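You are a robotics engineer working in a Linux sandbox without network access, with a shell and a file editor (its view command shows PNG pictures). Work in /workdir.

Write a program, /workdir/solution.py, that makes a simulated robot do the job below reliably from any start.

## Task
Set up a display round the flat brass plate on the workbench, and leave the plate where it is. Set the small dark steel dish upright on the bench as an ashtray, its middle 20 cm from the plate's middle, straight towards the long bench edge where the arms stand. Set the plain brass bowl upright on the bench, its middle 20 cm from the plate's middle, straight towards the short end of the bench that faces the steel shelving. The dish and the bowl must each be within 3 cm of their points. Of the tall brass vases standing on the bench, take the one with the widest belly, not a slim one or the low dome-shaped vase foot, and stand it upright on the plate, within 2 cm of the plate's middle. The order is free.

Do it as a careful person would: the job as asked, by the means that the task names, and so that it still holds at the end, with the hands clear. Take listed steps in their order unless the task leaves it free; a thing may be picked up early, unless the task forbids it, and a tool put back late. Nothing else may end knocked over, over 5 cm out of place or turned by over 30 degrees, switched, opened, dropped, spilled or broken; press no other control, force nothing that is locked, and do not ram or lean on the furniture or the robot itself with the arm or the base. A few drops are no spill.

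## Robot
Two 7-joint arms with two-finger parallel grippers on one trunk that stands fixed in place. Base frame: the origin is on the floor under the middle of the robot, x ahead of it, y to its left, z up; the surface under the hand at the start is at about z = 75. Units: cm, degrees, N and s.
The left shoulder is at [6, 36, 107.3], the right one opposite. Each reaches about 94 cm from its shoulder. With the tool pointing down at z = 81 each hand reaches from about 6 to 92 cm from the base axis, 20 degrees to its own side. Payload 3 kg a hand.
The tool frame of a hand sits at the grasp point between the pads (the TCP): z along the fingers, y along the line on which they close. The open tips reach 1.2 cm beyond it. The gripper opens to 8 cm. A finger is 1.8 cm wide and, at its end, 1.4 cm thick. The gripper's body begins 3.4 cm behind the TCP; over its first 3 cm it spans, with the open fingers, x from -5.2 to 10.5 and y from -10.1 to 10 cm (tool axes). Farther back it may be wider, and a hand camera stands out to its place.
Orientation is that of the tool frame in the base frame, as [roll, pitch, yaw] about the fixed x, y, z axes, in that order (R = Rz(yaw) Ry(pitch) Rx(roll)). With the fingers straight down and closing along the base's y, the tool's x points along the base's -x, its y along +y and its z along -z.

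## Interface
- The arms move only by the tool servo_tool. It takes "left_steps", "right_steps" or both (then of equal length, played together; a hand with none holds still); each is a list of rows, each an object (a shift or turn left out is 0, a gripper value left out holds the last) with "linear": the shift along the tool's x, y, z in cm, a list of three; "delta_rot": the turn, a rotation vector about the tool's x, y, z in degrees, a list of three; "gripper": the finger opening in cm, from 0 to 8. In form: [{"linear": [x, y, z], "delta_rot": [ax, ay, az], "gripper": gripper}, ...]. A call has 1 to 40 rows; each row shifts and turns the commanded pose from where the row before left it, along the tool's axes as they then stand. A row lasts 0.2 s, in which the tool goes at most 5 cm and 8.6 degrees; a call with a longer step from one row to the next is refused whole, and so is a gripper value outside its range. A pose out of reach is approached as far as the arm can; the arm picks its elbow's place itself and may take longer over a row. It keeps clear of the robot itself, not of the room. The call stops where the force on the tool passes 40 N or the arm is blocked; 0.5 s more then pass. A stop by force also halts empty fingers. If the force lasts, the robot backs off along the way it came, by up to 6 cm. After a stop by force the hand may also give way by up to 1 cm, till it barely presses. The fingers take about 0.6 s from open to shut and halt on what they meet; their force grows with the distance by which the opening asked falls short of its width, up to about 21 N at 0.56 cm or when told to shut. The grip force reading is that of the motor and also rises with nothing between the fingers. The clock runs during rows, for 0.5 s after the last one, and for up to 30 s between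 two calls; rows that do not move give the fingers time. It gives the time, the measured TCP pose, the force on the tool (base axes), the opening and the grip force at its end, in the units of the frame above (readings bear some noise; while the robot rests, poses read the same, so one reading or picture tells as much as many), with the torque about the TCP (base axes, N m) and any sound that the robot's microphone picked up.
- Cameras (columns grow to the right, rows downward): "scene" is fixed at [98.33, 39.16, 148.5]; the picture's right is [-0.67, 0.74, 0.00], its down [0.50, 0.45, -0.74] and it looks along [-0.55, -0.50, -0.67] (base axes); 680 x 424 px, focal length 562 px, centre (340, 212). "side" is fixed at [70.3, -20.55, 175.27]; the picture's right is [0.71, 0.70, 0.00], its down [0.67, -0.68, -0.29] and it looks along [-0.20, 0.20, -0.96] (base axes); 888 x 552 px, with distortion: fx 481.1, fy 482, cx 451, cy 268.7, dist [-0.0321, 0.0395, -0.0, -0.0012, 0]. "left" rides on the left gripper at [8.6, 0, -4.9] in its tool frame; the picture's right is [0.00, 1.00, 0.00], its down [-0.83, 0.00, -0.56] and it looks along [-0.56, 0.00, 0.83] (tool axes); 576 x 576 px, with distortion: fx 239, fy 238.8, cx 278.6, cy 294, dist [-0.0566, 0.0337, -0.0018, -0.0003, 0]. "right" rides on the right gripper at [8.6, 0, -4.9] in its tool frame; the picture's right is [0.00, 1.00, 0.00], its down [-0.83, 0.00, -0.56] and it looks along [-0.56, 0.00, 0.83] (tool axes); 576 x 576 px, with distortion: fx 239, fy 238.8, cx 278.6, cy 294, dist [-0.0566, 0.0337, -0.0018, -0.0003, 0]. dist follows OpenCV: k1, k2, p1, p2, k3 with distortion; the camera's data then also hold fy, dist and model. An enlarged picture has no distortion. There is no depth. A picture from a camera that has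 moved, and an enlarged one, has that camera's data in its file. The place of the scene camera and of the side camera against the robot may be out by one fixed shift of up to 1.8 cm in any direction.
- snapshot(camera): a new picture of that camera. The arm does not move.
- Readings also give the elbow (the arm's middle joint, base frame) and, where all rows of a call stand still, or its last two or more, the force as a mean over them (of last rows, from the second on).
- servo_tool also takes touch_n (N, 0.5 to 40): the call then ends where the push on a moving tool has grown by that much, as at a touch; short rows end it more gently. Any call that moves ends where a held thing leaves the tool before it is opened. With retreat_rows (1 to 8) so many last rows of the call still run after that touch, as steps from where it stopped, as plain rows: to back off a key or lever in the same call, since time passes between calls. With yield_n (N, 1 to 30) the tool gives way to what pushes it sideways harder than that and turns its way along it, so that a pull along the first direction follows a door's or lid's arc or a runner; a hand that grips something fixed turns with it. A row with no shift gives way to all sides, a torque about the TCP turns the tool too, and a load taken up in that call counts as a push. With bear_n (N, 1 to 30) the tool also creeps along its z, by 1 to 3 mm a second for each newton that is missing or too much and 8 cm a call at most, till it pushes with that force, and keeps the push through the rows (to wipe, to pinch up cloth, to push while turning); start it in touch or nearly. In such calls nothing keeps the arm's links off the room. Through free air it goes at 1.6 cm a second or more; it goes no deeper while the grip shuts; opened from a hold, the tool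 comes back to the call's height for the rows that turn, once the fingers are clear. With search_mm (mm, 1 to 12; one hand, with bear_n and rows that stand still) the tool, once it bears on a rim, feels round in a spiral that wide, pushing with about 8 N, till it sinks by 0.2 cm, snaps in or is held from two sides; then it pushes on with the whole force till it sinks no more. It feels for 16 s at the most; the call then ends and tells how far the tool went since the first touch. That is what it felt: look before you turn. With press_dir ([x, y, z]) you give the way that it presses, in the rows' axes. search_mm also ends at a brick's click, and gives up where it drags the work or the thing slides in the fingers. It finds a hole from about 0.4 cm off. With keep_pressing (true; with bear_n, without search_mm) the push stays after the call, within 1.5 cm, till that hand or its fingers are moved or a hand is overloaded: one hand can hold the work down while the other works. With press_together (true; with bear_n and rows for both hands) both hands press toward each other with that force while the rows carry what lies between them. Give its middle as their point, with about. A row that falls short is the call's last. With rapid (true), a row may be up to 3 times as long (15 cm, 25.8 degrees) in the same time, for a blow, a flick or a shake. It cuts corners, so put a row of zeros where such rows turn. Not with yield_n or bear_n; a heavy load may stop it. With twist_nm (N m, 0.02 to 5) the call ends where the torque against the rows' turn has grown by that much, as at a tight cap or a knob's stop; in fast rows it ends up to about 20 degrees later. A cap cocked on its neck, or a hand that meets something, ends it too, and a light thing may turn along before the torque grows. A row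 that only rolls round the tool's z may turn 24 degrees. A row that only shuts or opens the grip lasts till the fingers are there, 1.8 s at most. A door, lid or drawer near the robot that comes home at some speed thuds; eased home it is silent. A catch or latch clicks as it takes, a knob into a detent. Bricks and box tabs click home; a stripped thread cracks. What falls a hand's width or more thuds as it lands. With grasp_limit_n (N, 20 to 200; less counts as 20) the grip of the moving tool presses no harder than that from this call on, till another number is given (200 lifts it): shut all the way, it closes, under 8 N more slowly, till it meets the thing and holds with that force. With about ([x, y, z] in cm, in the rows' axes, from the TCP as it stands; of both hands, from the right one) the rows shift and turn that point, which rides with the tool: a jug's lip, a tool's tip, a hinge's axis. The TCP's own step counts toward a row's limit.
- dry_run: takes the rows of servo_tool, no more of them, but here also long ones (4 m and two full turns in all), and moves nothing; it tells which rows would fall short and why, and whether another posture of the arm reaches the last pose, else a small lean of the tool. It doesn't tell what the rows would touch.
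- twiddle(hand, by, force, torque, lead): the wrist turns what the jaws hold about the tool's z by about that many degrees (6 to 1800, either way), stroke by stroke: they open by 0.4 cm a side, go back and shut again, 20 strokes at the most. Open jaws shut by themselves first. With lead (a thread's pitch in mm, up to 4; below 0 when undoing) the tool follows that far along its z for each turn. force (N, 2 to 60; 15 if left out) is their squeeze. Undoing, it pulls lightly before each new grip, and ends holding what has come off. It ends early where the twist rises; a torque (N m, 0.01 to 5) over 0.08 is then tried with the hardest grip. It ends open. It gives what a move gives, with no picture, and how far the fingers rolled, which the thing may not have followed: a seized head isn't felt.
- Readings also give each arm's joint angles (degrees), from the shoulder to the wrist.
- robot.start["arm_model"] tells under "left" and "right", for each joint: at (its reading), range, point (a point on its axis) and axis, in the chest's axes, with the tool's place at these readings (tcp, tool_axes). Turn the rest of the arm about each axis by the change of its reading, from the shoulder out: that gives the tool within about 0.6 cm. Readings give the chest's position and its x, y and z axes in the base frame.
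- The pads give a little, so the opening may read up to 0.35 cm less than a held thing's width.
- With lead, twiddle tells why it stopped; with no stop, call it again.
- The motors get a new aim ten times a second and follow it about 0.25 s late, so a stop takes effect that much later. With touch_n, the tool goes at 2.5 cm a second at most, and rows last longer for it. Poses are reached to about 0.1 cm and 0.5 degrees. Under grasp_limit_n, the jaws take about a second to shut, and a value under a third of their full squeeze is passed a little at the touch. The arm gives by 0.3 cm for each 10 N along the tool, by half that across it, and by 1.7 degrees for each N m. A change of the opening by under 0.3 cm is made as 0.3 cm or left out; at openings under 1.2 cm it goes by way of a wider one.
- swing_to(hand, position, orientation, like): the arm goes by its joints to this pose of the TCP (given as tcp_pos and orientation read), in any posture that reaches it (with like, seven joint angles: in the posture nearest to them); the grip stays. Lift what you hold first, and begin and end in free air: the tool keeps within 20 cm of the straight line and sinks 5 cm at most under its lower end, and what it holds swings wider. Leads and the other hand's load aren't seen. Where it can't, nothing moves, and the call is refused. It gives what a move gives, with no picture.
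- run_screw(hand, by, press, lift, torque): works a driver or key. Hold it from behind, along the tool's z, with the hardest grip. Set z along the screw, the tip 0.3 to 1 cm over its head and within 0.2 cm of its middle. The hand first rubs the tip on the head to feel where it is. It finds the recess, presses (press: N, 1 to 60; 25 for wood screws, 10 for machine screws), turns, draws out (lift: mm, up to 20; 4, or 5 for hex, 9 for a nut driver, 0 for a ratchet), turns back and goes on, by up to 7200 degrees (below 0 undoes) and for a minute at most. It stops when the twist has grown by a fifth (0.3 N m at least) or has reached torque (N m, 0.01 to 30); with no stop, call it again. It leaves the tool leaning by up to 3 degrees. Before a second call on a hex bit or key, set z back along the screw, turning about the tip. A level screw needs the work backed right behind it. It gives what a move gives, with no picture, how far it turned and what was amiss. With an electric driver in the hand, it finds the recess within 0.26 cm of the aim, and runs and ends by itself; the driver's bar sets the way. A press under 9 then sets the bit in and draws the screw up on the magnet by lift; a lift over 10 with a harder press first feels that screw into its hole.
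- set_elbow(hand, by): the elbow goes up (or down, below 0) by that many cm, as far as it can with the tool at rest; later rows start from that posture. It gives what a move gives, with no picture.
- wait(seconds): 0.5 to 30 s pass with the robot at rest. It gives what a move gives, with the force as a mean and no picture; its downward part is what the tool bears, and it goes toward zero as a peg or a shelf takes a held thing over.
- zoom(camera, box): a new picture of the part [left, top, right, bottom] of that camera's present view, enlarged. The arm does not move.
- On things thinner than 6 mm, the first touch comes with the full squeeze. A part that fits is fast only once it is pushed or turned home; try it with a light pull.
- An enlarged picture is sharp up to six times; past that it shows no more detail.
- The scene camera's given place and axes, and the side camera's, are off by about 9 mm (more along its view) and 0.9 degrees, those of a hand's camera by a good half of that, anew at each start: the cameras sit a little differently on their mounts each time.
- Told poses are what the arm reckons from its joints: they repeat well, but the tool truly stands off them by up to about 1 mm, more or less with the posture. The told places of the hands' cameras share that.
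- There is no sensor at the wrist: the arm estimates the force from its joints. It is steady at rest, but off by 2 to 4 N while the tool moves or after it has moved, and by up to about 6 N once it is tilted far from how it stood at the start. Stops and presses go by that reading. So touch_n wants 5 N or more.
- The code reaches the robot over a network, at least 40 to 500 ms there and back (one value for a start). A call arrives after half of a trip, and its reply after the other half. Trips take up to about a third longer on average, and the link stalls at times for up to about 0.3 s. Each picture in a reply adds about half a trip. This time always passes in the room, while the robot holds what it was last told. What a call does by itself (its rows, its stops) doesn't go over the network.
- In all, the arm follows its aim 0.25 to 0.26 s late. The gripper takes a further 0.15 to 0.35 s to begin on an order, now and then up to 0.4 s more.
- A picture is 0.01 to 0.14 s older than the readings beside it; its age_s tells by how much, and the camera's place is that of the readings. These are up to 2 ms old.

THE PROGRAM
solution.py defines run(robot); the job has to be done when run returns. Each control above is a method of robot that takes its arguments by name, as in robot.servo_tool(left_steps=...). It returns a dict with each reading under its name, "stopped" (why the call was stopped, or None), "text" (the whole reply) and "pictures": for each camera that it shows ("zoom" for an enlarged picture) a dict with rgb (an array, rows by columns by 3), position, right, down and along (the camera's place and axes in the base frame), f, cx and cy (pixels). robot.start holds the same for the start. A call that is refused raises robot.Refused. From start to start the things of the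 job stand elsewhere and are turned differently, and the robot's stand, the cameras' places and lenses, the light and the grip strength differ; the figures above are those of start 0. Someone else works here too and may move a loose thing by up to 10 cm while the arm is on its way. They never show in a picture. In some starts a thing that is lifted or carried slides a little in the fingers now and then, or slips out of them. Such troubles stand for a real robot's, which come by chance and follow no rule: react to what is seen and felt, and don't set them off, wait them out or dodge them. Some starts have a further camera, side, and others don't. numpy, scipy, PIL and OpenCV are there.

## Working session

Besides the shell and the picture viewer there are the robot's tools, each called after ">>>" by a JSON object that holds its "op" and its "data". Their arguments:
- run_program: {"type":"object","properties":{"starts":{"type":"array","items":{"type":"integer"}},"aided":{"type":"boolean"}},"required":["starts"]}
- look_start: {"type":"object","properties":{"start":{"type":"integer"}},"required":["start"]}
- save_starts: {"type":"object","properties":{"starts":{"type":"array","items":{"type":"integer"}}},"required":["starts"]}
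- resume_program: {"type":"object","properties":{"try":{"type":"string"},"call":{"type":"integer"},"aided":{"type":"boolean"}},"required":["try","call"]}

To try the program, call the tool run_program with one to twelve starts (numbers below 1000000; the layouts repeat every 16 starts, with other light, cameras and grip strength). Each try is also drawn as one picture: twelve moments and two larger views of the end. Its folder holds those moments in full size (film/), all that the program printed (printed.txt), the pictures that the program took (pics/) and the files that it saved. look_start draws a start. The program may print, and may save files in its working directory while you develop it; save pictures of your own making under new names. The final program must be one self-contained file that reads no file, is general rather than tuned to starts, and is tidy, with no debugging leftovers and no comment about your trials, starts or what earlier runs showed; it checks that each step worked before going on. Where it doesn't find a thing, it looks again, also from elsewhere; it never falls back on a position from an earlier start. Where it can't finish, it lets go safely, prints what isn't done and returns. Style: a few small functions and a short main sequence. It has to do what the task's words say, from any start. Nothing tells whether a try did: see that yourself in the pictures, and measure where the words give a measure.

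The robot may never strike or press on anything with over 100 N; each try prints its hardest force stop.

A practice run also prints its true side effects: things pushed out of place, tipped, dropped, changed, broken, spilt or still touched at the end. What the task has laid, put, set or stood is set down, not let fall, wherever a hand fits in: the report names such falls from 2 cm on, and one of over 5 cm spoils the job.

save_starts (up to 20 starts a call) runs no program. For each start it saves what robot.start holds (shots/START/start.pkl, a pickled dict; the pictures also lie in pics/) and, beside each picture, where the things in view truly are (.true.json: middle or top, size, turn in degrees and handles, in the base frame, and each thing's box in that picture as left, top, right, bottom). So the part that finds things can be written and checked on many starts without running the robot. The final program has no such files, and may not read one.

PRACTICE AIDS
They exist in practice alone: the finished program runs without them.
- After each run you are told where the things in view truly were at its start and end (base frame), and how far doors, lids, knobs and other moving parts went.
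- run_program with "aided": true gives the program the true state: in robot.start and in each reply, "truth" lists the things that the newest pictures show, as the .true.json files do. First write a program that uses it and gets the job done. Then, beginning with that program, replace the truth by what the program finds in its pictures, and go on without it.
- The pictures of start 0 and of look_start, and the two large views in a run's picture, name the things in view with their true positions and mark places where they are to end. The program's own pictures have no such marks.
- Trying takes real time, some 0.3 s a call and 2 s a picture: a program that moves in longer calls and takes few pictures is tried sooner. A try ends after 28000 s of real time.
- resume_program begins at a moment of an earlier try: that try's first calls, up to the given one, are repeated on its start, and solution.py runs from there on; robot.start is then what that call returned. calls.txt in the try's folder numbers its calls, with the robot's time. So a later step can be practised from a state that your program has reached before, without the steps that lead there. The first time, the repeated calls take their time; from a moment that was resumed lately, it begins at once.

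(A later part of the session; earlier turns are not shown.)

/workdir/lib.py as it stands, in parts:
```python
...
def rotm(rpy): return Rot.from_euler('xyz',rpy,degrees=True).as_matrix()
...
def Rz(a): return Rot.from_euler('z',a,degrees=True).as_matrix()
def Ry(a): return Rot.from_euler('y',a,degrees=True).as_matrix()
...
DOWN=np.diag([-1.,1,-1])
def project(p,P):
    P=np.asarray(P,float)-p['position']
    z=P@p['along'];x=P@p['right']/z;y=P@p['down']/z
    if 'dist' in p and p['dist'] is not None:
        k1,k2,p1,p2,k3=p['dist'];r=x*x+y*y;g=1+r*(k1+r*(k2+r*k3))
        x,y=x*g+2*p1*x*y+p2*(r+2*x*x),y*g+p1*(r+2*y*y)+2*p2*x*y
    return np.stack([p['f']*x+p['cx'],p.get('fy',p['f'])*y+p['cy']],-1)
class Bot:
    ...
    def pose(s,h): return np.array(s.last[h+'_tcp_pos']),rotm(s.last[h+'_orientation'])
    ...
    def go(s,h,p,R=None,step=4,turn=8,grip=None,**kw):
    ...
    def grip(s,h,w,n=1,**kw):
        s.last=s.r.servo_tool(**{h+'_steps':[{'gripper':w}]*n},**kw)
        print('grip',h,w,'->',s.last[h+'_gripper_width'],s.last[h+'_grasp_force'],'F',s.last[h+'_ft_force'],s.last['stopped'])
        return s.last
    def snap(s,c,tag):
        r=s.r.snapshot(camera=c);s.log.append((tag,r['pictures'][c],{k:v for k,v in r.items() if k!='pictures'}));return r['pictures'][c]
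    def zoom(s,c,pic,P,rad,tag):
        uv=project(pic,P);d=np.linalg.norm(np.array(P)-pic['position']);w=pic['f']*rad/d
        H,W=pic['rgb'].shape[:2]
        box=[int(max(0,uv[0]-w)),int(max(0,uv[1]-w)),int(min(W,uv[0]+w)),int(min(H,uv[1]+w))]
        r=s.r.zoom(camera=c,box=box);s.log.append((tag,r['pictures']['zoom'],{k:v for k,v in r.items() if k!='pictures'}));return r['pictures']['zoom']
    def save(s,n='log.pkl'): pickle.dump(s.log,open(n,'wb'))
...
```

View /workdir/v/a.png

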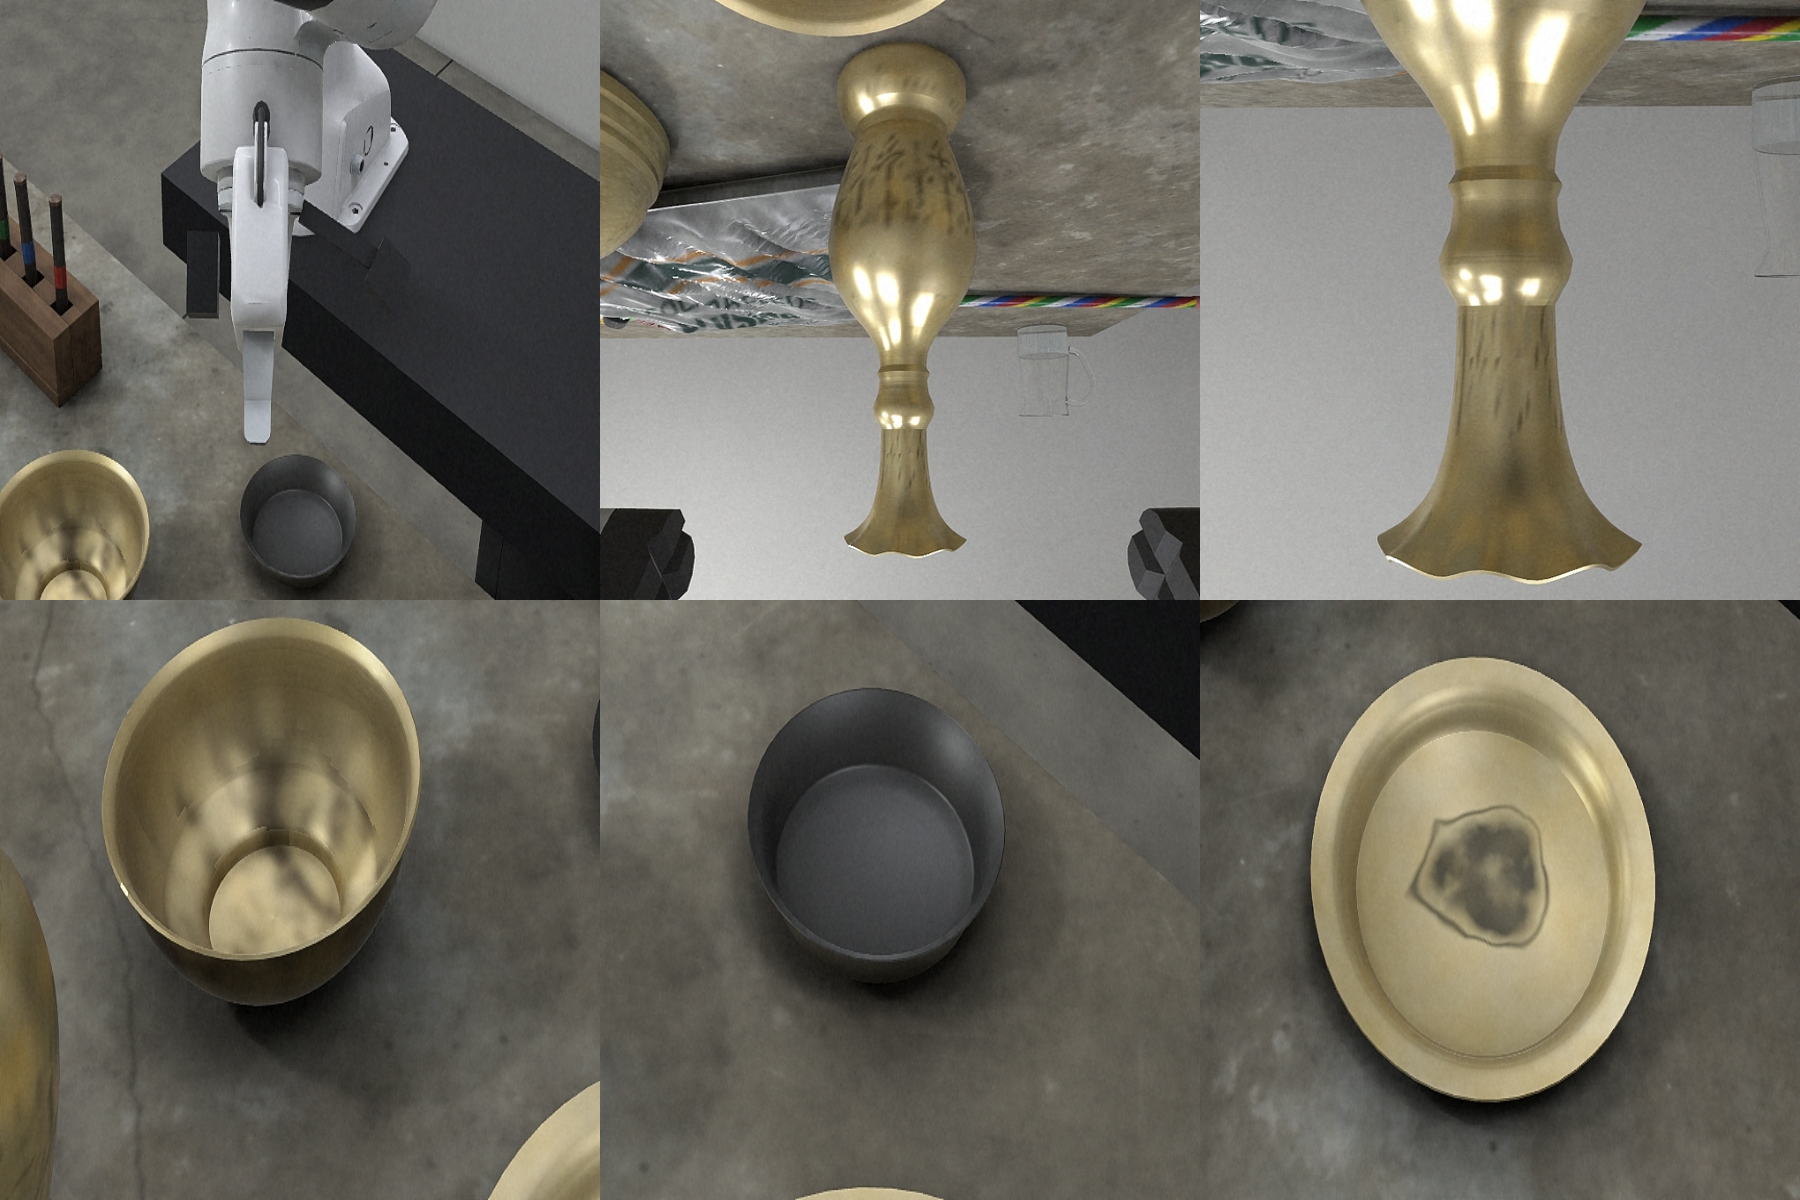

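```bash
cd /workdir && cat >> lib.py <<'E'
def rectify(p,O,ex,ey,xr,yr,s=30,grid=True,gain=1.):
    xs=np.arange(xr[0]*s,xr[1]*s)/s;ys=np.arange(yr[1]*s,yr[0]*s,-1)/s
    X,Y=np.meshgrid(xs,ys);P=np.array(O)+X[...,None]*np.array(ex)+Y[...,None]*np.array(ey)
    uv=project(p,P).astype(np.float32)
    im=cv2.remap(p['rgb'][:,:,::-1],uv[...,0]-.5,uv[...,1]-.5,cv2.INTER_CUBIC)
    im=(255*(im/255.)**(1/gain)).astype(np.uint8)
    if grid:
        o=im.copy()
        for x in range(int(xr[0]),int(xr[1])+1):
            u=int((x-xr[0])*s);cv2.line(o,(u,0),(u,len(ys)),(0,255,0) if x%5==0 else(255,255,0),1)
        for y in range(int(yr[0]),int(yr[1])+1):
            v=int((yr[1]-y)*s);cv2.line(o,(0,v),(len(xs),v),(0,255,0) if y%5==0 else(255,255,0),1)
        im=cv2.addWeighted(im,.7,o,.3,0)
        for x in range(int(xr[0]),int(xr[1])+1):
            if x%2==0: cv2.putText(im,str(x),(int((x-xr[0])*s),12),0,.45,(0,0,255),1)
        for y in range(int(yr[0]),int(yr[1])+1):
            if y%2==0: cv2.putText(im,str(y),(0,int((yr[1]-y)*s)),0,.45,(0,0,255),1)
    return im
E
python3 - <<'E'
from lib import *
L=pickle.load(open('runs/002_start0/log.pkl','rb'))
D={t:(p,r) for t,p,r in L}
p,r=D['hand'];R=rotm(r['right_orientation'])
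a=rectify(p,r['right_tcp_pos'],R[:,0],-R[:,2],(-9,15),(-8,26),gain=2.2)
p,r=D['vase']
b=rectify(p,[74.3,-16.8,75],[0,-1,0],[0,0,1],(-8,8),(-2,32))
cv2.imwrite('v/a.png',np.hstack([a,b]))
E
```

```text
Traceback (most recent call last):
  File "<stdin>", line 4, in <module>
KeyError: 'right_orientation'
```

View /workdir/v/a.png

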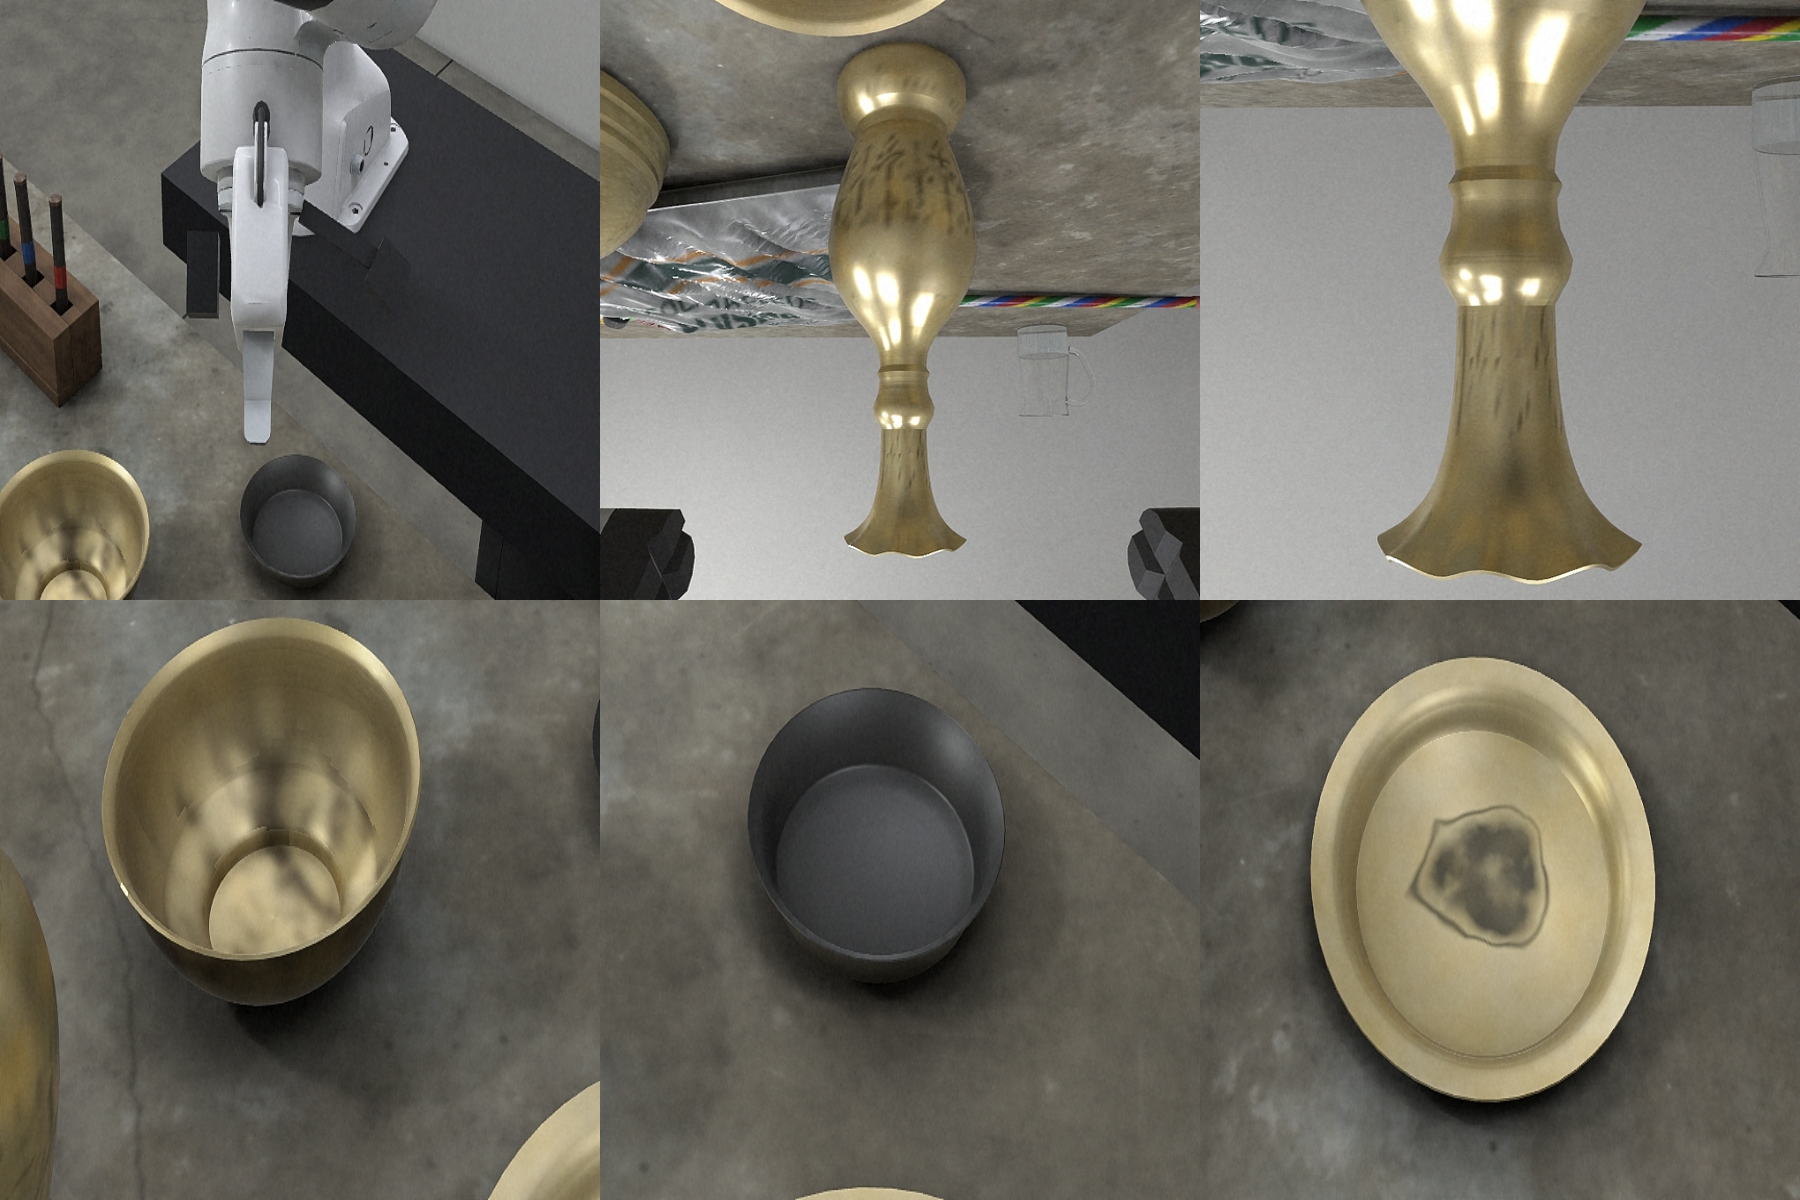

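```bash
cd /workdir && python3 - <<'E'
from lib import *
L=pickle.load(open('runs/002_start0/log.pkl','rb'))
D={t:(p,r) for t,p,r in L}
p,r=D['hand'];print(list(r),r['text'],list(D['r'][1]))
P=np.array([50,-3,95.])
y=p['position']-P; y/=np.linalg.norm(y); x=np.cross(y,[0,0,-1.]); x/=np.linalg.norm(x); z=np.cross(x,y)
a=rectify(p,P,x,-z,(-9,15),(-8,26),gain=2.2)
p,r=D['vase']
b=rectify(p,[74.3,-16.8,75],[0,-1,0],[0,0,1],(-8,8),(-2,32))
cv2.imwrite('v/b.png',np.hstack([a,b]))
E
```

```text
['stopped', 'text', '2.26 times; it has an f, cx and cy of its own', 'truth'] 2.26 times; it has an f, cx and cy of its own ['stopped', 'text', 'taken', 'truth']
```

View /workdir/v/b.png

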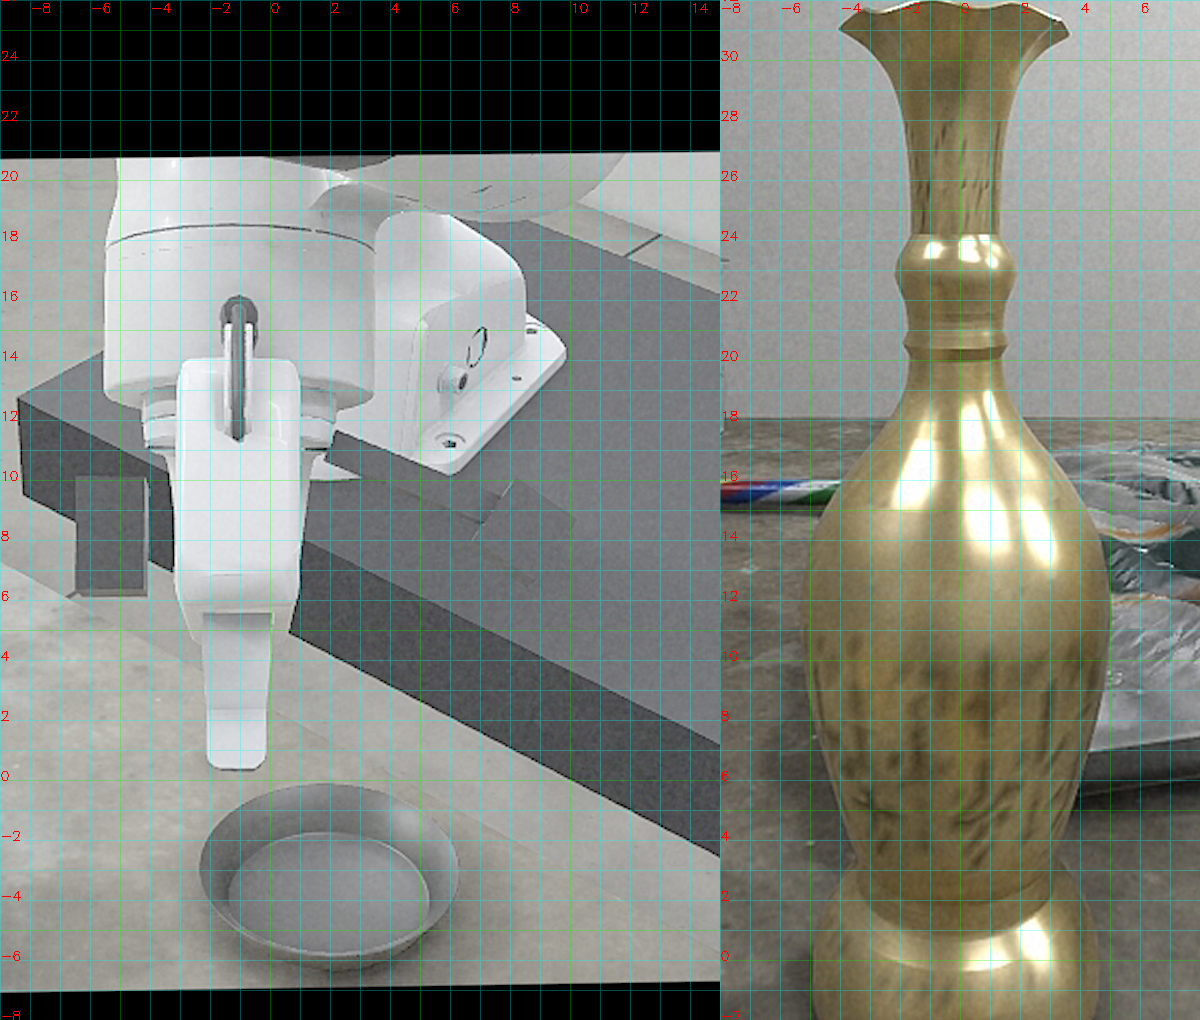

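```bash
cd /workdir && cat >> lib.py <<'E'
class Kin:
    def __init__(s,start,h):
        m=start['arm_model'][h];c=np.array(start['chest position'])
        s.at=np.array(m['at']);s.rng=np.array(m['range']);s.pt=np.array(m['point'])+c;s.ax=np.array(m['axis']);s.ax/=np.linalg.norm(s.ax,axis=1)[:,None]
        s.tcp=np.array(m['tcp'])+c;s.R=np.array(m['tool_axes']).T
    def fk(s,q):
        R=np.eye(3);t=np.zeros(3);P=[];A=[]
        for i in range(7):
            P.append(R@s.pt[i]+t);A.append(R@s.ax[i])
            Q=cv2.Rodrigues(s.ax[i]*np.radians(q[i]-s.at[i]))[0]
            t=R@(s.pt[i]-Q@s.pt[i])+t;R=R@Q
        return R@s.tcp+t,R@s.R,np.array(P),np.array(A)
    def ik(s,p,R,q0,it=60,center=0.0):
        q=np.array(q0,float);mid=s.rng.mean(1);half=(s.rng[:,1]-s.rng[:,0])/2
        for k in range(it):
            t,Q,P,A=s.fk(q)
            e=np.r_[p-t,30*cv2.Rodrigues(R@Q.T)[0].ravel()]
            J=np.vstack([np.cross(A,t-P).T,30*A.T])
            Ji=J.T@np.linalg.inv(J@J.T+1*np.eye(6))
            d=Ji@e
            if center and k<it-10: d+=(np.eye(7)-Ji@J)@(-center*((q-mid)/half)**7)
            d=np.degrees(d);d*=min(1,20/np.abs(d).max())
            q=np.clip(q+d,s.rng[:,0],s.rng[:,1])
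        return q,np.linalg.norm(e),np.min(np.minimum(q-s.rng[:,0],s.rng[:,1]-q))
def side(psi,th,roll=0): return Rz(psi)@Ry(-(90-th))@DOWN@Rz(roll)
E
python3 - <<'E'
from lib import *
s=pickle.load(open('shots/0/start.pkl','rb'));K=Kin(s,'right')
print(K.fk([-31.1, -22.9, 47.0, 153.2, -73.1, -2.5, 94.5])[:2], side(0,45))
rng=np.random.default_rng(0)
for pos in ([62,-16],[72,-17],[81,-27],[81,-15],[55,6],[70,10],[62,13],[65,-10]):
  for roll in (0,180):
    out=[]
    for psi in (-30,0,30,45,60,75,90):
        best=(-1,None)
        for k in range(8):
            q,e,m=K.ik(np.r_[pos,96.5],side(psi,17,roll),rng.uniform(K.rng[:,0],K.rng[:,1])*[.5,.5,.6,1,1,1,1],center=.5,it=50)
            if e<.2 and m>best[0] and K.fk(q)[2][3][2]>110: best=(m,q)
        out.append(f"{psi}:{best[0]:.0f}"+('' if best[1] is None or psi not in(30,60) else str(best[1].round().astype(int)).replace('  ',' ')))
    print(pos,roll,*out)
E
```

```text
(array([ 50.01, -17.08, 101.93]), array([[-0.71,  0.  ,  0.71],
       [ 0.01,  1.  ,  0.  ],
       [-0.71,  0.  , -0.71]])) [[-0.71  0.    0.71]
 [ 0.    1.    0.  ]
 [-0.71  0.   -0.71]]
[62, -16] 0 -30:4 0:4 30:3[ 33  9 -16 136 161  39 -166] 45:24 60:41[  3  13  7 133 114  53 -147] 75:47 90:56
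[62, -16] 180 -30:45 0:19 30:5[ 90 27 -71 138 159 47 37] 45:29 60:39[ 70 25 -63 135 123 71 41] 75:47 90:56
[72, -17] 0 -30:18 0:12 30:10[-105 -43 116 121 154  49 -128] 45:40 60:61[ -11  27  21 113 103  46 -141] 75:63 90:59
[72, -17] 180 -30:49 0:15 30:11[ 1 23 14 116 153 31 13] 45:40 60:56[-43 43 59 112 88 26 37] 75:62 90:63
[81, -27] 0 -30:19 0:2 30:34[ -13  34  21  99 130  27 -153] 45:54 60:61[ -1  38  -3  94  96  60 -129] 75:51 90:44
[81, -27] 180 -30:58 0:5 30:34[-31 41 42 97 130 19 15] 45:52 60:61[ 5 38 -10 94 99 63 52] 75:46 90:43
[81, -15] 0 -30:8 0:14 30:18[ 19  36  -5  94 146  27 -151] 45:39 60:57[ 17  39 -11  92 107  55 -128] 75:51 90:46
[81, -15] 180 -30:54 0:20 30:18[ 11 36  5 94 146 25 24] 45:53 60:57[-13 42 28 92 89 38 49] 75:54 90:46
[55, 6] 0 -30:17 0:22 30:3[ 62  17 -20 124 -161  34 -187] 45:-1 60:20[ 23  17  15 125 144  37 -161] 75:49 90:54
[55, 6] 180 -30:66 0:53 30:5[ 21  17  21 126 -159  37 -20] 45:-1 60:20[ 51 17 -14 126 144 41 26] 75:47 90:54
[70, 10] 0 -30:19 0:0 30:3[ -22  77  75  97 -161  40  95] 45:10 60:42[ 10  42  30  90 122  21 -152] 75:46 90:54
[70, 10] 180 -30:46 0:58 30:3[ 159 -75 -106  97 -161  39 -83] 45:10 60:29[ 60 42 -32 96 135 44 51] 75:45 90:55
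[62, 13] 0 -30:-1 0:-1 30:3[ -22  73  76 110 -161  51 100] 45:1 60:24[ 29  31  12 103 140  29 -156] 75:49 90:64
[62, 13] 180 -30:53 0:56 30:1[-102 -38 140  99 -163  20  10] 45:1 60:24[ 23 32 19 102 140 27 20] 75:51 90:57
[65, -10] 0 -30:-1 0:-1 30:-1 45:23 60:51[ -28  26  47 122 113  35 -154] 75:55 90:63
[65, -10] 180 -30:56 0:27 30:-1 45:22 60:50[-24 24 43 122 114 37 28] 75:55 90:63/workdir/lib.py:91: RuntimeWarning: divide by zero encountered in scalar divide
  d=np.degrees(d);d*=min(1,20/np.abs(d).max())
```

```bash
cd /workdir && cat >> lib.py <<'E'
def rimR(phi,beta,flip):
    o=np.array([np.cos(np.radians(phi)),np.sin(np.radians(phi)),0]);b=np.radians(beta)
    z=-o*np.sin(b)-np.array([0,0,1])*np.cos(b);y=(o*np.cos(b)-np.array([0,0,1])*np.sin(b))*flip
    return np.stack([np.cross(y,z),y,z],1),o
def tr(b,name):
    r=b.r.snapshot(camera='side')
    for t in r['truth']:
        if t['name']==name: print('   TRUTH',t['centre'],'tilt',t['tilt'],t['foot_top_z'],'yaw',t['yaw']); return np.array(t['centre'])
E
cat > solution.py <<'E'
import sys; sys.path.insert(0,'/workdir')
from lib import *
def run(robot):
    b=Bot(robot)
    for h in('right','left'):
        p,R=b.pose(h); b.go(h,p+[0,0,8])
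    b.go('right',[40,-45,118])
    h='left'
    for name,tests in (('plain brass bowl',[(0,6.4,4.6),(15,6.4,4.6),(25,6.4,4.6)]),('dark steel dish',[(0,4.7,1.5),(12,4.7,1.4),(20,4.7,1.4)])):
      for beta,r,hh in tests:
        c=tr(b,name)
        R,o=rimR(110,beta,1);g=np.r_[c[:2],75+hh]+r*o
        print('==',name,beta)
        b.go(h,g-R[:,2]*10,R,grip=3.5)
        b.go(h,g,R,step=1,touch_n=8)
        b.grip(h,0);tr(b,name)
        b.go(h,g+[0,0,5],step=1);tr(b,name)
        w=robot.wait(seconds=1.5);print(w[h+'_ft_force'],w[h+'_torque'],w[h+'_gripper_width'])
        pic=b.snap('scene','s');b.zoom('scene',pic,c+[0,0,4],11,'z');tr(b,name)
        b.go(h,g,step=1,touch_n=8);tr(b,name)
        b.grip(h,3.5)
        b.go(h,g-R[:,2]*10,R)
    b.save()
E
```

```text
(no output)
```

>>> {"op": "run_program", "data": {"starts": [0], "aided": true}}

```text
start 0: the program ran to its end; ended at 116 s after 93 calls; force stops 0; side effects: none; picture: runs/003_start0/film.png
truly, at the start (base frame, cm): dark steel dish middle [37.3, -9.2, 76.1], turned -96.0 degrees; workbench left end top [47.0, -2.0, 75.0], turned -90.0 degrees; plain brass bowl middle [55.5, -20.1, 78.0], turned -99.0 degrees; wide brass vase middle [74.3, -16.8, 90.6], turned 146.0 degrees; plain brass plate middle [55.0, 6.2, 76.0], turned -90.0 degrees; red-banded punch middle [41.1, -37.7, 81.9], turned 45.0 degrees; blue-banded punch middle [41.5, -42.1, 81.9], turned 88.0 degrees; green-banded punch middle [41.5, -46.3, 81.9], turned 143.0 degrees; wooden-handled scriber middle [49.6, -46.8, 75.6], turned -87.0 degrees; wooden punch block middle [41.5, -44.0, 77.7], turned -90.0 degrees; large brass vase foot middle [77.4, -47.8, 84.8], turned -70.0 degrees
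truly, at the end (base frame, cm): dark steel dish middle [37.3, -8.8, 76.1], turned -91.0 degrees; workbench left end top [47.0, -2.0, 75.0], turned -90.0 degrees; plain brass bowl middle [55.8, -18.3, 78.0], turned -88.0 degrees; wide brass vase middle [74.3, -16.8, 90.6], turned 146.0 degrees; plain brass plate middle [55.0, 6.2, 76.0], turned -90.0 degrees; green-banded punch middle [41.5, -46.3, 81.9], turned 143.0 degrees; blue-banded punch middle [41.5, -42.1, 81.9], turned 88.0 degrees; red-banded punch middle [41.1, -37.7, 81.9], turned 45.0 degrees; wooden punch block middle [41.5, -44.0, 77.7], turned -90.0 degrees; wooden-handled scriber middle [49.6, -46.8, 75.6], turned -87.0 degrees
0.08  0.   -0.21] 0.7 stop None q [41.1, 19.7, 11.2, 144.7, 0.5, 4.7, 70.9] F [-1.4, 1.2, -0.9] T [-0.24, -0.09, -0.02] w 0.41 21.1 []
   TRUTH [36.9, -7.9, 78.7] tilt 22 [74.9, 82.4] yaw -96.0
[-1.5, 1.2, -1.0] [-0.25, -0.08, -0.03] 0.41
   TRUTH [36.8, -7.9, 78.7] tilt 22 [74.9, 82.4] yaw -96.0
go left [35.29 -3.78 76.4 ] err [ 0.02 -0.1   0.64] 1.2 stop stopped in row 5 (left hand): the force on the tool changed by as much as was asked; the commanded pose now lies on the row's line, as far along as the tool got q [42.6, 27.3, 9.4, 143.1, -0.1, -2.5, 70.7] F [-1.6, 1.5, 4.4] T [-0.44, -0.1, 0.01] w 0.88 21.0 []
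   TRUTH [37.0, -8.4, 76.2] tilt 1 [74.9, 77.5] yaw -95.0
grip left 3.5 -> 3.54 0.1 F [-0.3, 2.0, 1.5] None
go left [34.58 -1.83 86.18] err [-0.03 -0.16 -0.14] 1.4 stop None q [39.2, 9.0, 13.4, 149.0, 3.5, 11.9, 69.0] F [-0.5, -0.3, -0.4] T [-0.03, 0.08, -0.09] w 3.54 0.0 []
   TRUTH [37.0, -8.4, 76.1] tilt 0 [75.0, 77.3] yaw -95.0
== dark steel dish 20
go left [34.22 -0.77 85.8 ] err [-0.03 -0.04  0.01] 0.3 stop None q [17.3, 10.9, 38.4, 154.0, 29.6, -2.1, 44.3] F [0.0, 1.1, 0.3] T [-0.14, 0.07, 0.12] w 3.54 0.0 []
go left [35.39 -3.98 76.4 ] err [0.04 0.29 0.82] 0.4 stop stopped in row 11 (left hand): the force on the tool changed by as much as was asked; the commanded pose now lies on the row's line, as far along as the tool got q [32.2, 30.1, 23.8, 144.4, 26.2, -12.5, 44.5] F [0.8, 0.1, 0.7] T [0.11, 0.08, -0.03] w 3.54 0.1 []
grip left 0 -> 0.59 21.0 F [1.5, -0.5, 3.1] None
   TRUTH [37.2, -8.5, 76.2] tilt 1 [74.9, 77.4] yaw -92.0
go left [35.39 -3.98 81.4 ] err [-0.07  0.08 -0.17] 0.6 stop None q [34.0, 21.9, 22.9, 146.5, 28.0, -6.6, 45.6] F [0.6, 0.5, -0.3] T [-0.05, 0.12, -0.06] w 0.41 21.2 []
   TRUTH [37.0, -8.4, 79.0] tilt 14 [76.2, 81.9] yaw -92.0
[0.8, 0.1, -0.5] [-0.02, 0.11, -0.02] 0.41
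   TRUTH [37.0, -8.4, 79.0] tilt 15 [76.2, 81.9] yaw -92.0
go left [35.39 -3.98 76.4 ] err [ 0.14 -0.13  0.89] 1.4 stop stopped in row 5 (left hand): the force on the tool changed by as much as was asked; the commanded pose now lies on the row's line, as far along as the tool got q [30.5, 31.1, 25.5, 144.3, 25.5, -14.5, 44.3] F [-0.4, 0.3, 3.3] T [-0.34, -0.02, 0.1] w 0.58 21.2 []
   TRUTH [37.3, -8.8, 76.2] tilt 1 [74.9, 77.5] yaw -92.0
grip left 3.5 -> 3.42 0.0 F [2.0, -1.4, 1.4] None
go left [34.22 -0.77 85.8 ] err [-0.08  0.06 -0.2 ] 0.3 stop None q [20.4, 10.9, 35.6, 154.1, 29.3, -2.4, 45.1] F [0.1, 0.6, 0.2] T [-0.03, 0.09, 0.06] w 3.49 0.1 []
```

```bash
cd /workdir && sed -e 's/q \[[^]]*\]//' -e 's/the force on the tool changed.*got/TOUCH/' -e 's/stopped in row/r/' runs/003_start0/printed.txt | cut -c1-170 | sed -n 4,68p; python3 - <<'E'
from lib import *
L=pickle.load(open('runs/003_start0/log.pkl','rb'))
ims=[cv2.resize(p['rgb'][:,:,::-1],None,fx=.7,fy=.7) for t,p,r in L if t=='z']
cv2.imwrite('v/a.png',np.vstack([np.hstack(ims[:3]),np.hstack(ims[3:])]))
E
```

```text
   TRUTH [55.5, -20.1, 78.0] tilt 0 [75.0, 81.0] yaw -99.0
== plain brass bowl 0
go left [ 53.31 -14.09  89.6 ] err [0.04 0.09 0.  ] 0.2 stop None  F [-0.5, 0.3, 0.1] T [-0.24, 0.0, -0.08] w 3.5 0.1 []
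go left [ 53.31 -14.09  79.6 ] err [ 0.02 -0.11  0.01] 0.3 stop None  F [0.4, 0.4, 0.5] T [-0.19, 0.07, -0.1] w 3.5 0.2 []
grip left 0 -> 0.95 20.9 F [-1.4, 0.3, 4.6] None
   TRUTH [56.0, -19.8, 78.1] tilt 2 [74.8, 81.3] yaw -93.0
go left [ 53.31 -14.09  84.6 ] err [-0.04  0.12 -0.38] 1.2 stop None  F [-0.1, 0.8, -3.2] T [0.03, 0.25, -0.03] w 0.37 21.3 []
   TRUTH [55.9, -18.8, 80.7] tilt 17 [74.9, 86.5] yaw -90.0
[-0.4, 0.9, -3.3] [0.03, 0.24, -0.01] 0.37
   TRUTH [55.9, -18.8, 80.7] tilt 18 [74.9, 86.4] yaw -90.0
go left [ 53.31 -14.09  79.6 ] err [0.05 0.01 2.24] 1.0 stop r 4 (left hand): TOUCH  F [-1.5, 0.8, 2.4] T [-0.15, -0.12, 0.11] w 0.36 20.6 []
   TRUTH [56.1, -19.0, 78.6] tilt 14 [73.4, 83.9] yaw -89.0
grip left 3.5 -> 3.49 0.9 F [-1.8, 1.2, 0.6] None
go left [ 53.31 -14.09  89.6 ] err [-0.05 -0.01  0.02] 0.3 stop None  F [-0.3, -0.2, 0.2] T [0.04, 0.02, -0.07] w 3.47 0.0 []
   TRUTH [55.6, -18.4, 78.0] tilt 0 [75.0, 81.0] yaw -88.0
== plain brass bowl 15
go left [52.53 -9.95 89.26] err [ 0.02 -0.03  0.01] 0.5 stop None  F [-0.6, 0.4, 1.0] T [-0.17, -0.08, 0.01] w 3.47 0.0 []
go left [ 53.41 -12.39  79.6 ] err [-0.    0.02 -0.03] 0.1 stop None  F [-1.5, 0.4, 0.6] T [0.03, 0.05, 0.03] w 3.47 0.0 []
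grip left 0 -> 0.41 20.9 F [-0.7, -1.6, 2.9] None
   TRUTH [55.5, -18.2, 78.0] tilt 0 [75.0, 81.0] yaw -88.0
go left [ 53.41 -12.39  84.6 ] err [-0.08  0.07 -0.1 ] 0.3 stop None  F [-0.7, 1.0, -4.0] T [0.04, 0.07, 0.07] w 0.37 21.2 []
   TRUTH [55.4, -18.0, 82.5] tilt 3 [79.0, 86.0] yaw -88.0
[-0.4, 0.9, -3.7] [0.06, 0.1, 0.06] 0.37
   TRUTH [55.4, -18.0, 82.5] tilt 3 [79.0, 86.0] yaw -88.0
go left [ 53.41 -12.39  79.6 ] err [0.01 0.01 0.18] 0.6 stop None  F [-1.3, 1.9, 1.7] T [-0.12, -0.03, 0.05] w 0.37 20.4 []
   TRUTH [55.6, -18.1, 78.0] tilt 1 [74.9, 81.1] yaw -88.0
grip left 3.5 -> 3.49 0.0 F [-1.0, 1.2, 0.8] None
go left [52.53 -9.95 89.26] err [ 0.06 -0.11 -0.13] 0.5 stop None  F [-0.6, 0.4, -0.4] T [-0.09, -0.02, 0.04] w 3.49 0.0 []
   TRUTH [55.5, -18.1, 78.0] tilt 0 [75.0, 81.0] yaw -88.0
== plain brass bowl 25
go left [51.87 -8.11 88.66] err [0.08 0.01 0.06] 0.3 stop None  F [0.8, 0.8, -0.4] T [-0.03, 0.15, -0.09] w 3.49 0.0 []
go left [ 53.31 -12.09  79.6 ] err [-0.13 -0.1   0.01] 0.2 stop None  F [-0.8, 0.8, -0.5] T [-0.13, -0.01, 0.07] w 3.49 0.0 []
grip left 0 -> 0.37 20.6 F [-0.9, 0.6, -0.3] None
   TRUTH [55.6, -18.1, 78.8] tilt 8 [74.6, 82.9] yaw -88.0
go left [ 53.31 -12.09  84.6 ] err [ 0.02  0.02 -0.02] 0.0 stop None  F [-0.7, -0.2, -3.3] T [0.26, 0.05, 0.09] w 0.37 21.1 []
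   TRUTH [55.7, -18.0, 83.7] tilt 8 [79.5, 87.9] yaw -88.0
[-0.5, -0.3, -3.4] [0.27, 0.05, 0.08] 0.37
   TRUTH [55.7, -18.0, 83.7] tilt 8 [79.6, 87.9] yaw -88.0
go left [ 53.31 -12.09  79.6 ] err [-0.02  0.03  0.02] 0.1 stop None  F [-0.4, 0.2, -2.6] T [0.13, 0.37, 0.14] w 0.37 21.1 []
   TRUTH [55.6, -18.0, 78.7] tilt 8 [74.6, 82.9] yaw -88.0
grip left 3.5 -> 3.47 0.1 F [0.0, 0.7, 0.3] None
go left [51.87 -8.11 88.66] err [ 0.04 -0.02  0.05] 0.3 stop None  F [0.3, -0.5, 0.5] T [0.02, 0.17, 0.03] w 3.47 0.0 []
   TRUTH [37.3, -9.2, 76.1] tilt 0 [75.0, 77.3] yaw -96.0
== dark steel dish 0
go left [35.69 -4.78 86.5 ] err [ 0.06  0.12 -0.04] 0.3 stop None  F [-0.4, 0.3, -0.6] T [-0.06, 0.05, 0.01] w 3.47 0.0 []
go left [35.69 -4.78 76.5 ] err [-0.05 -0.03 -0.05] 0.3 stop None  F [-1.6, 1.6, 0.8] T [-0.27, -0.15, 0.06] w 3.47 0.0 []
grip left 0 -> 1.28 20.6 F [-0.5, 1.1, 4.7] None
   TRUTH [37.3, -9.2, 76.3] tilt 2 [74.8, 77.7] yaw -97.0
go left [35.69 -4.78 81.5 ] err [-0.08  0.07 -0.34] 1.0 stop None  F [0.4, -0.2, -0.2] T [-0.1, 0.17, -0.03] w 0.37 20.6 []
   TRUTH [36.9, -8.2, 78.5] tilt 35 [73.5, 83.6] yaw -102.0
[0.1, 0.0, -0.4] [-0.11, 0.12, -0.06] 0.37
   TRUTH [36.9, -8.2, 78.5] tilt 35 [73.5, 83.6] yaw -102.0
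go left [35.69 -4.78 76.5 ] err [ 0.03 -0.17  2.75] 1.4 stop r 4 (left hand): TOUCH  F [0.0, 0.0, 4.2] T [-0.42, -0.19, 0.01] w 0.54 20.8 []
   TRUTH [37.1, -8.9, 77.5] tilt 23 [73.6, 81.3] yaw -99.0
grip left 3.5 -> 3.5 0.1 F [-0.7, 0.8, 1.7] None
go left [35.69 -4.78 86.5 ] err [ 0.09 -0.07 -0.21] 1.2 stop None  F [-1.8, 0.1, 1.8] T [-0.26, -0.12, 0.19] w 3.5 0.2 []
   TRUTH [36.9, -8.2, 76.1] tilt 0 [75.0, 77.3] yaw -97.0
== dark steel dish 12
go left [34.58 -1.83 86.18] err [-0.08  0.08 -0.11] 0.4 stop None  F [-1.1, 1.2, -1.1] T [-0.26, 0.0, 0.19] w 3.5 0.0 []
go left [35.29 -3.78 76.4 ] err [0.08 0.16 0.44] 0.1 stop r 10 (left hand): TOUCH  F [-0.8, 1.8, 2.0] T [-0.08, 0.02, -0.07] w 3.5 0.1 []
grip left 0 -> 0.9 21.2 F [-1.6, 2.2, 3.7] None
   TRUTH [37.1, -8.3, 76.2] tilt 1 [74.9, 77.5] yaw -95.0
go left [35.29 -3.78 81.4 ] err [ 0.08  0.   -0.21] 0.7 stop None  F [-1.4, 1.2, -0.9] T [-0.24, -0.09, -0.02] w 0.41 21.1 []
   TRUTH [36.9, -7.9, 78.7] tilt 22 [74.9, 82.4] yaw -96.0
[-1.5, 1.2, -1.0] [-0.25, -0.08, -0.03] 0.41
```

View /workdir/v/a.png

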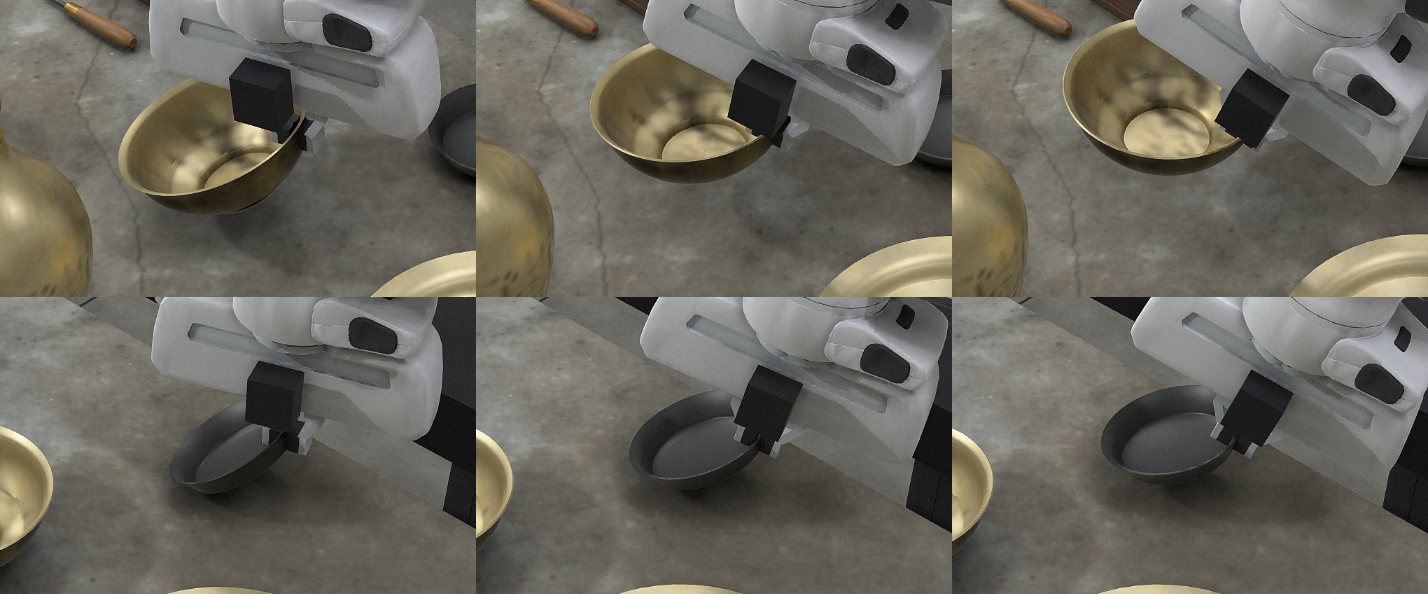

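```bash
cd /workdir && cat > solution.py <<'E'
import sys; sys.path.insert(0,'/workdir')
from lib import *
def run(robot):
    b=Bot(robot)
    for h in('right','left'):
        p,R=b.pose(h); b.go(h,p+[0,0,10])
    b.go('left',[40,40,118])
    h='right';name='wide brass vase'
    c=tr(b,name);pl=tr(b,'plain brass plate')
    R=side(55,15);g=np.r_[c[:2],96.5]-.3*R[:,2]
    pre=g-14*R[:,2]
    b.go(h,[45,-35,120])
    b.go(h,[55,-35,118],side(55,90))
    rows=b.rows(*b.pose(h),np.r_[pre[:2],115],R)
    d=robot.dry_run(right_steps=rows);print({k:v for k,v in d.items() if k not in('truth','pictures')})
    d=robot.dry_run(right_steps=[{'linear':[-60,0,0]},{'linear':[-60,0,0]}]);print({k:v for k,v in d.items() if k not in('truth','pictures')})
    b.go(h,np.r_[pre[:2],115],R)
    b.go(h,pre,R);b.snap(h,'pre')
    b.go(h,g-6*R[:,2],R);b.snap(h,'pre')
    b.go(h,g,R,step=1,touch_n=6);tr(b,name)
    b.grip(h,0);tr(b,name);b.snap(h,'pre')
    pic=b.snap('scene','s');b.zoom('scene',pic,g,14,'z')
    b.go(h,g+[0,0,3.5],step=1);tr(b,name)
    R2=side(70,15);g2=np.r_[pl[:2],96.5]-.3*R2[:,2]
    b.go(h,g2+[0,0,3.5],R2,step=2);tr(b,name)
    pic=b.snap('scene','s');b.zoom('scene',pic,g2-[0,0,5],20,'z')
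    b.go(h,g2+[0,0,0],R2,step=.3,touch_n=6);tr(b,name)
    b.grip(h,8);tr(b,name)
    b.go(h,g2+[0,0,.7]-12*R2[:,2],R2,step=2);tr(b,name)
    b.grip(h,0);b.snap(h,'pre')
    b.save()
E
```

```text
(no output)
```

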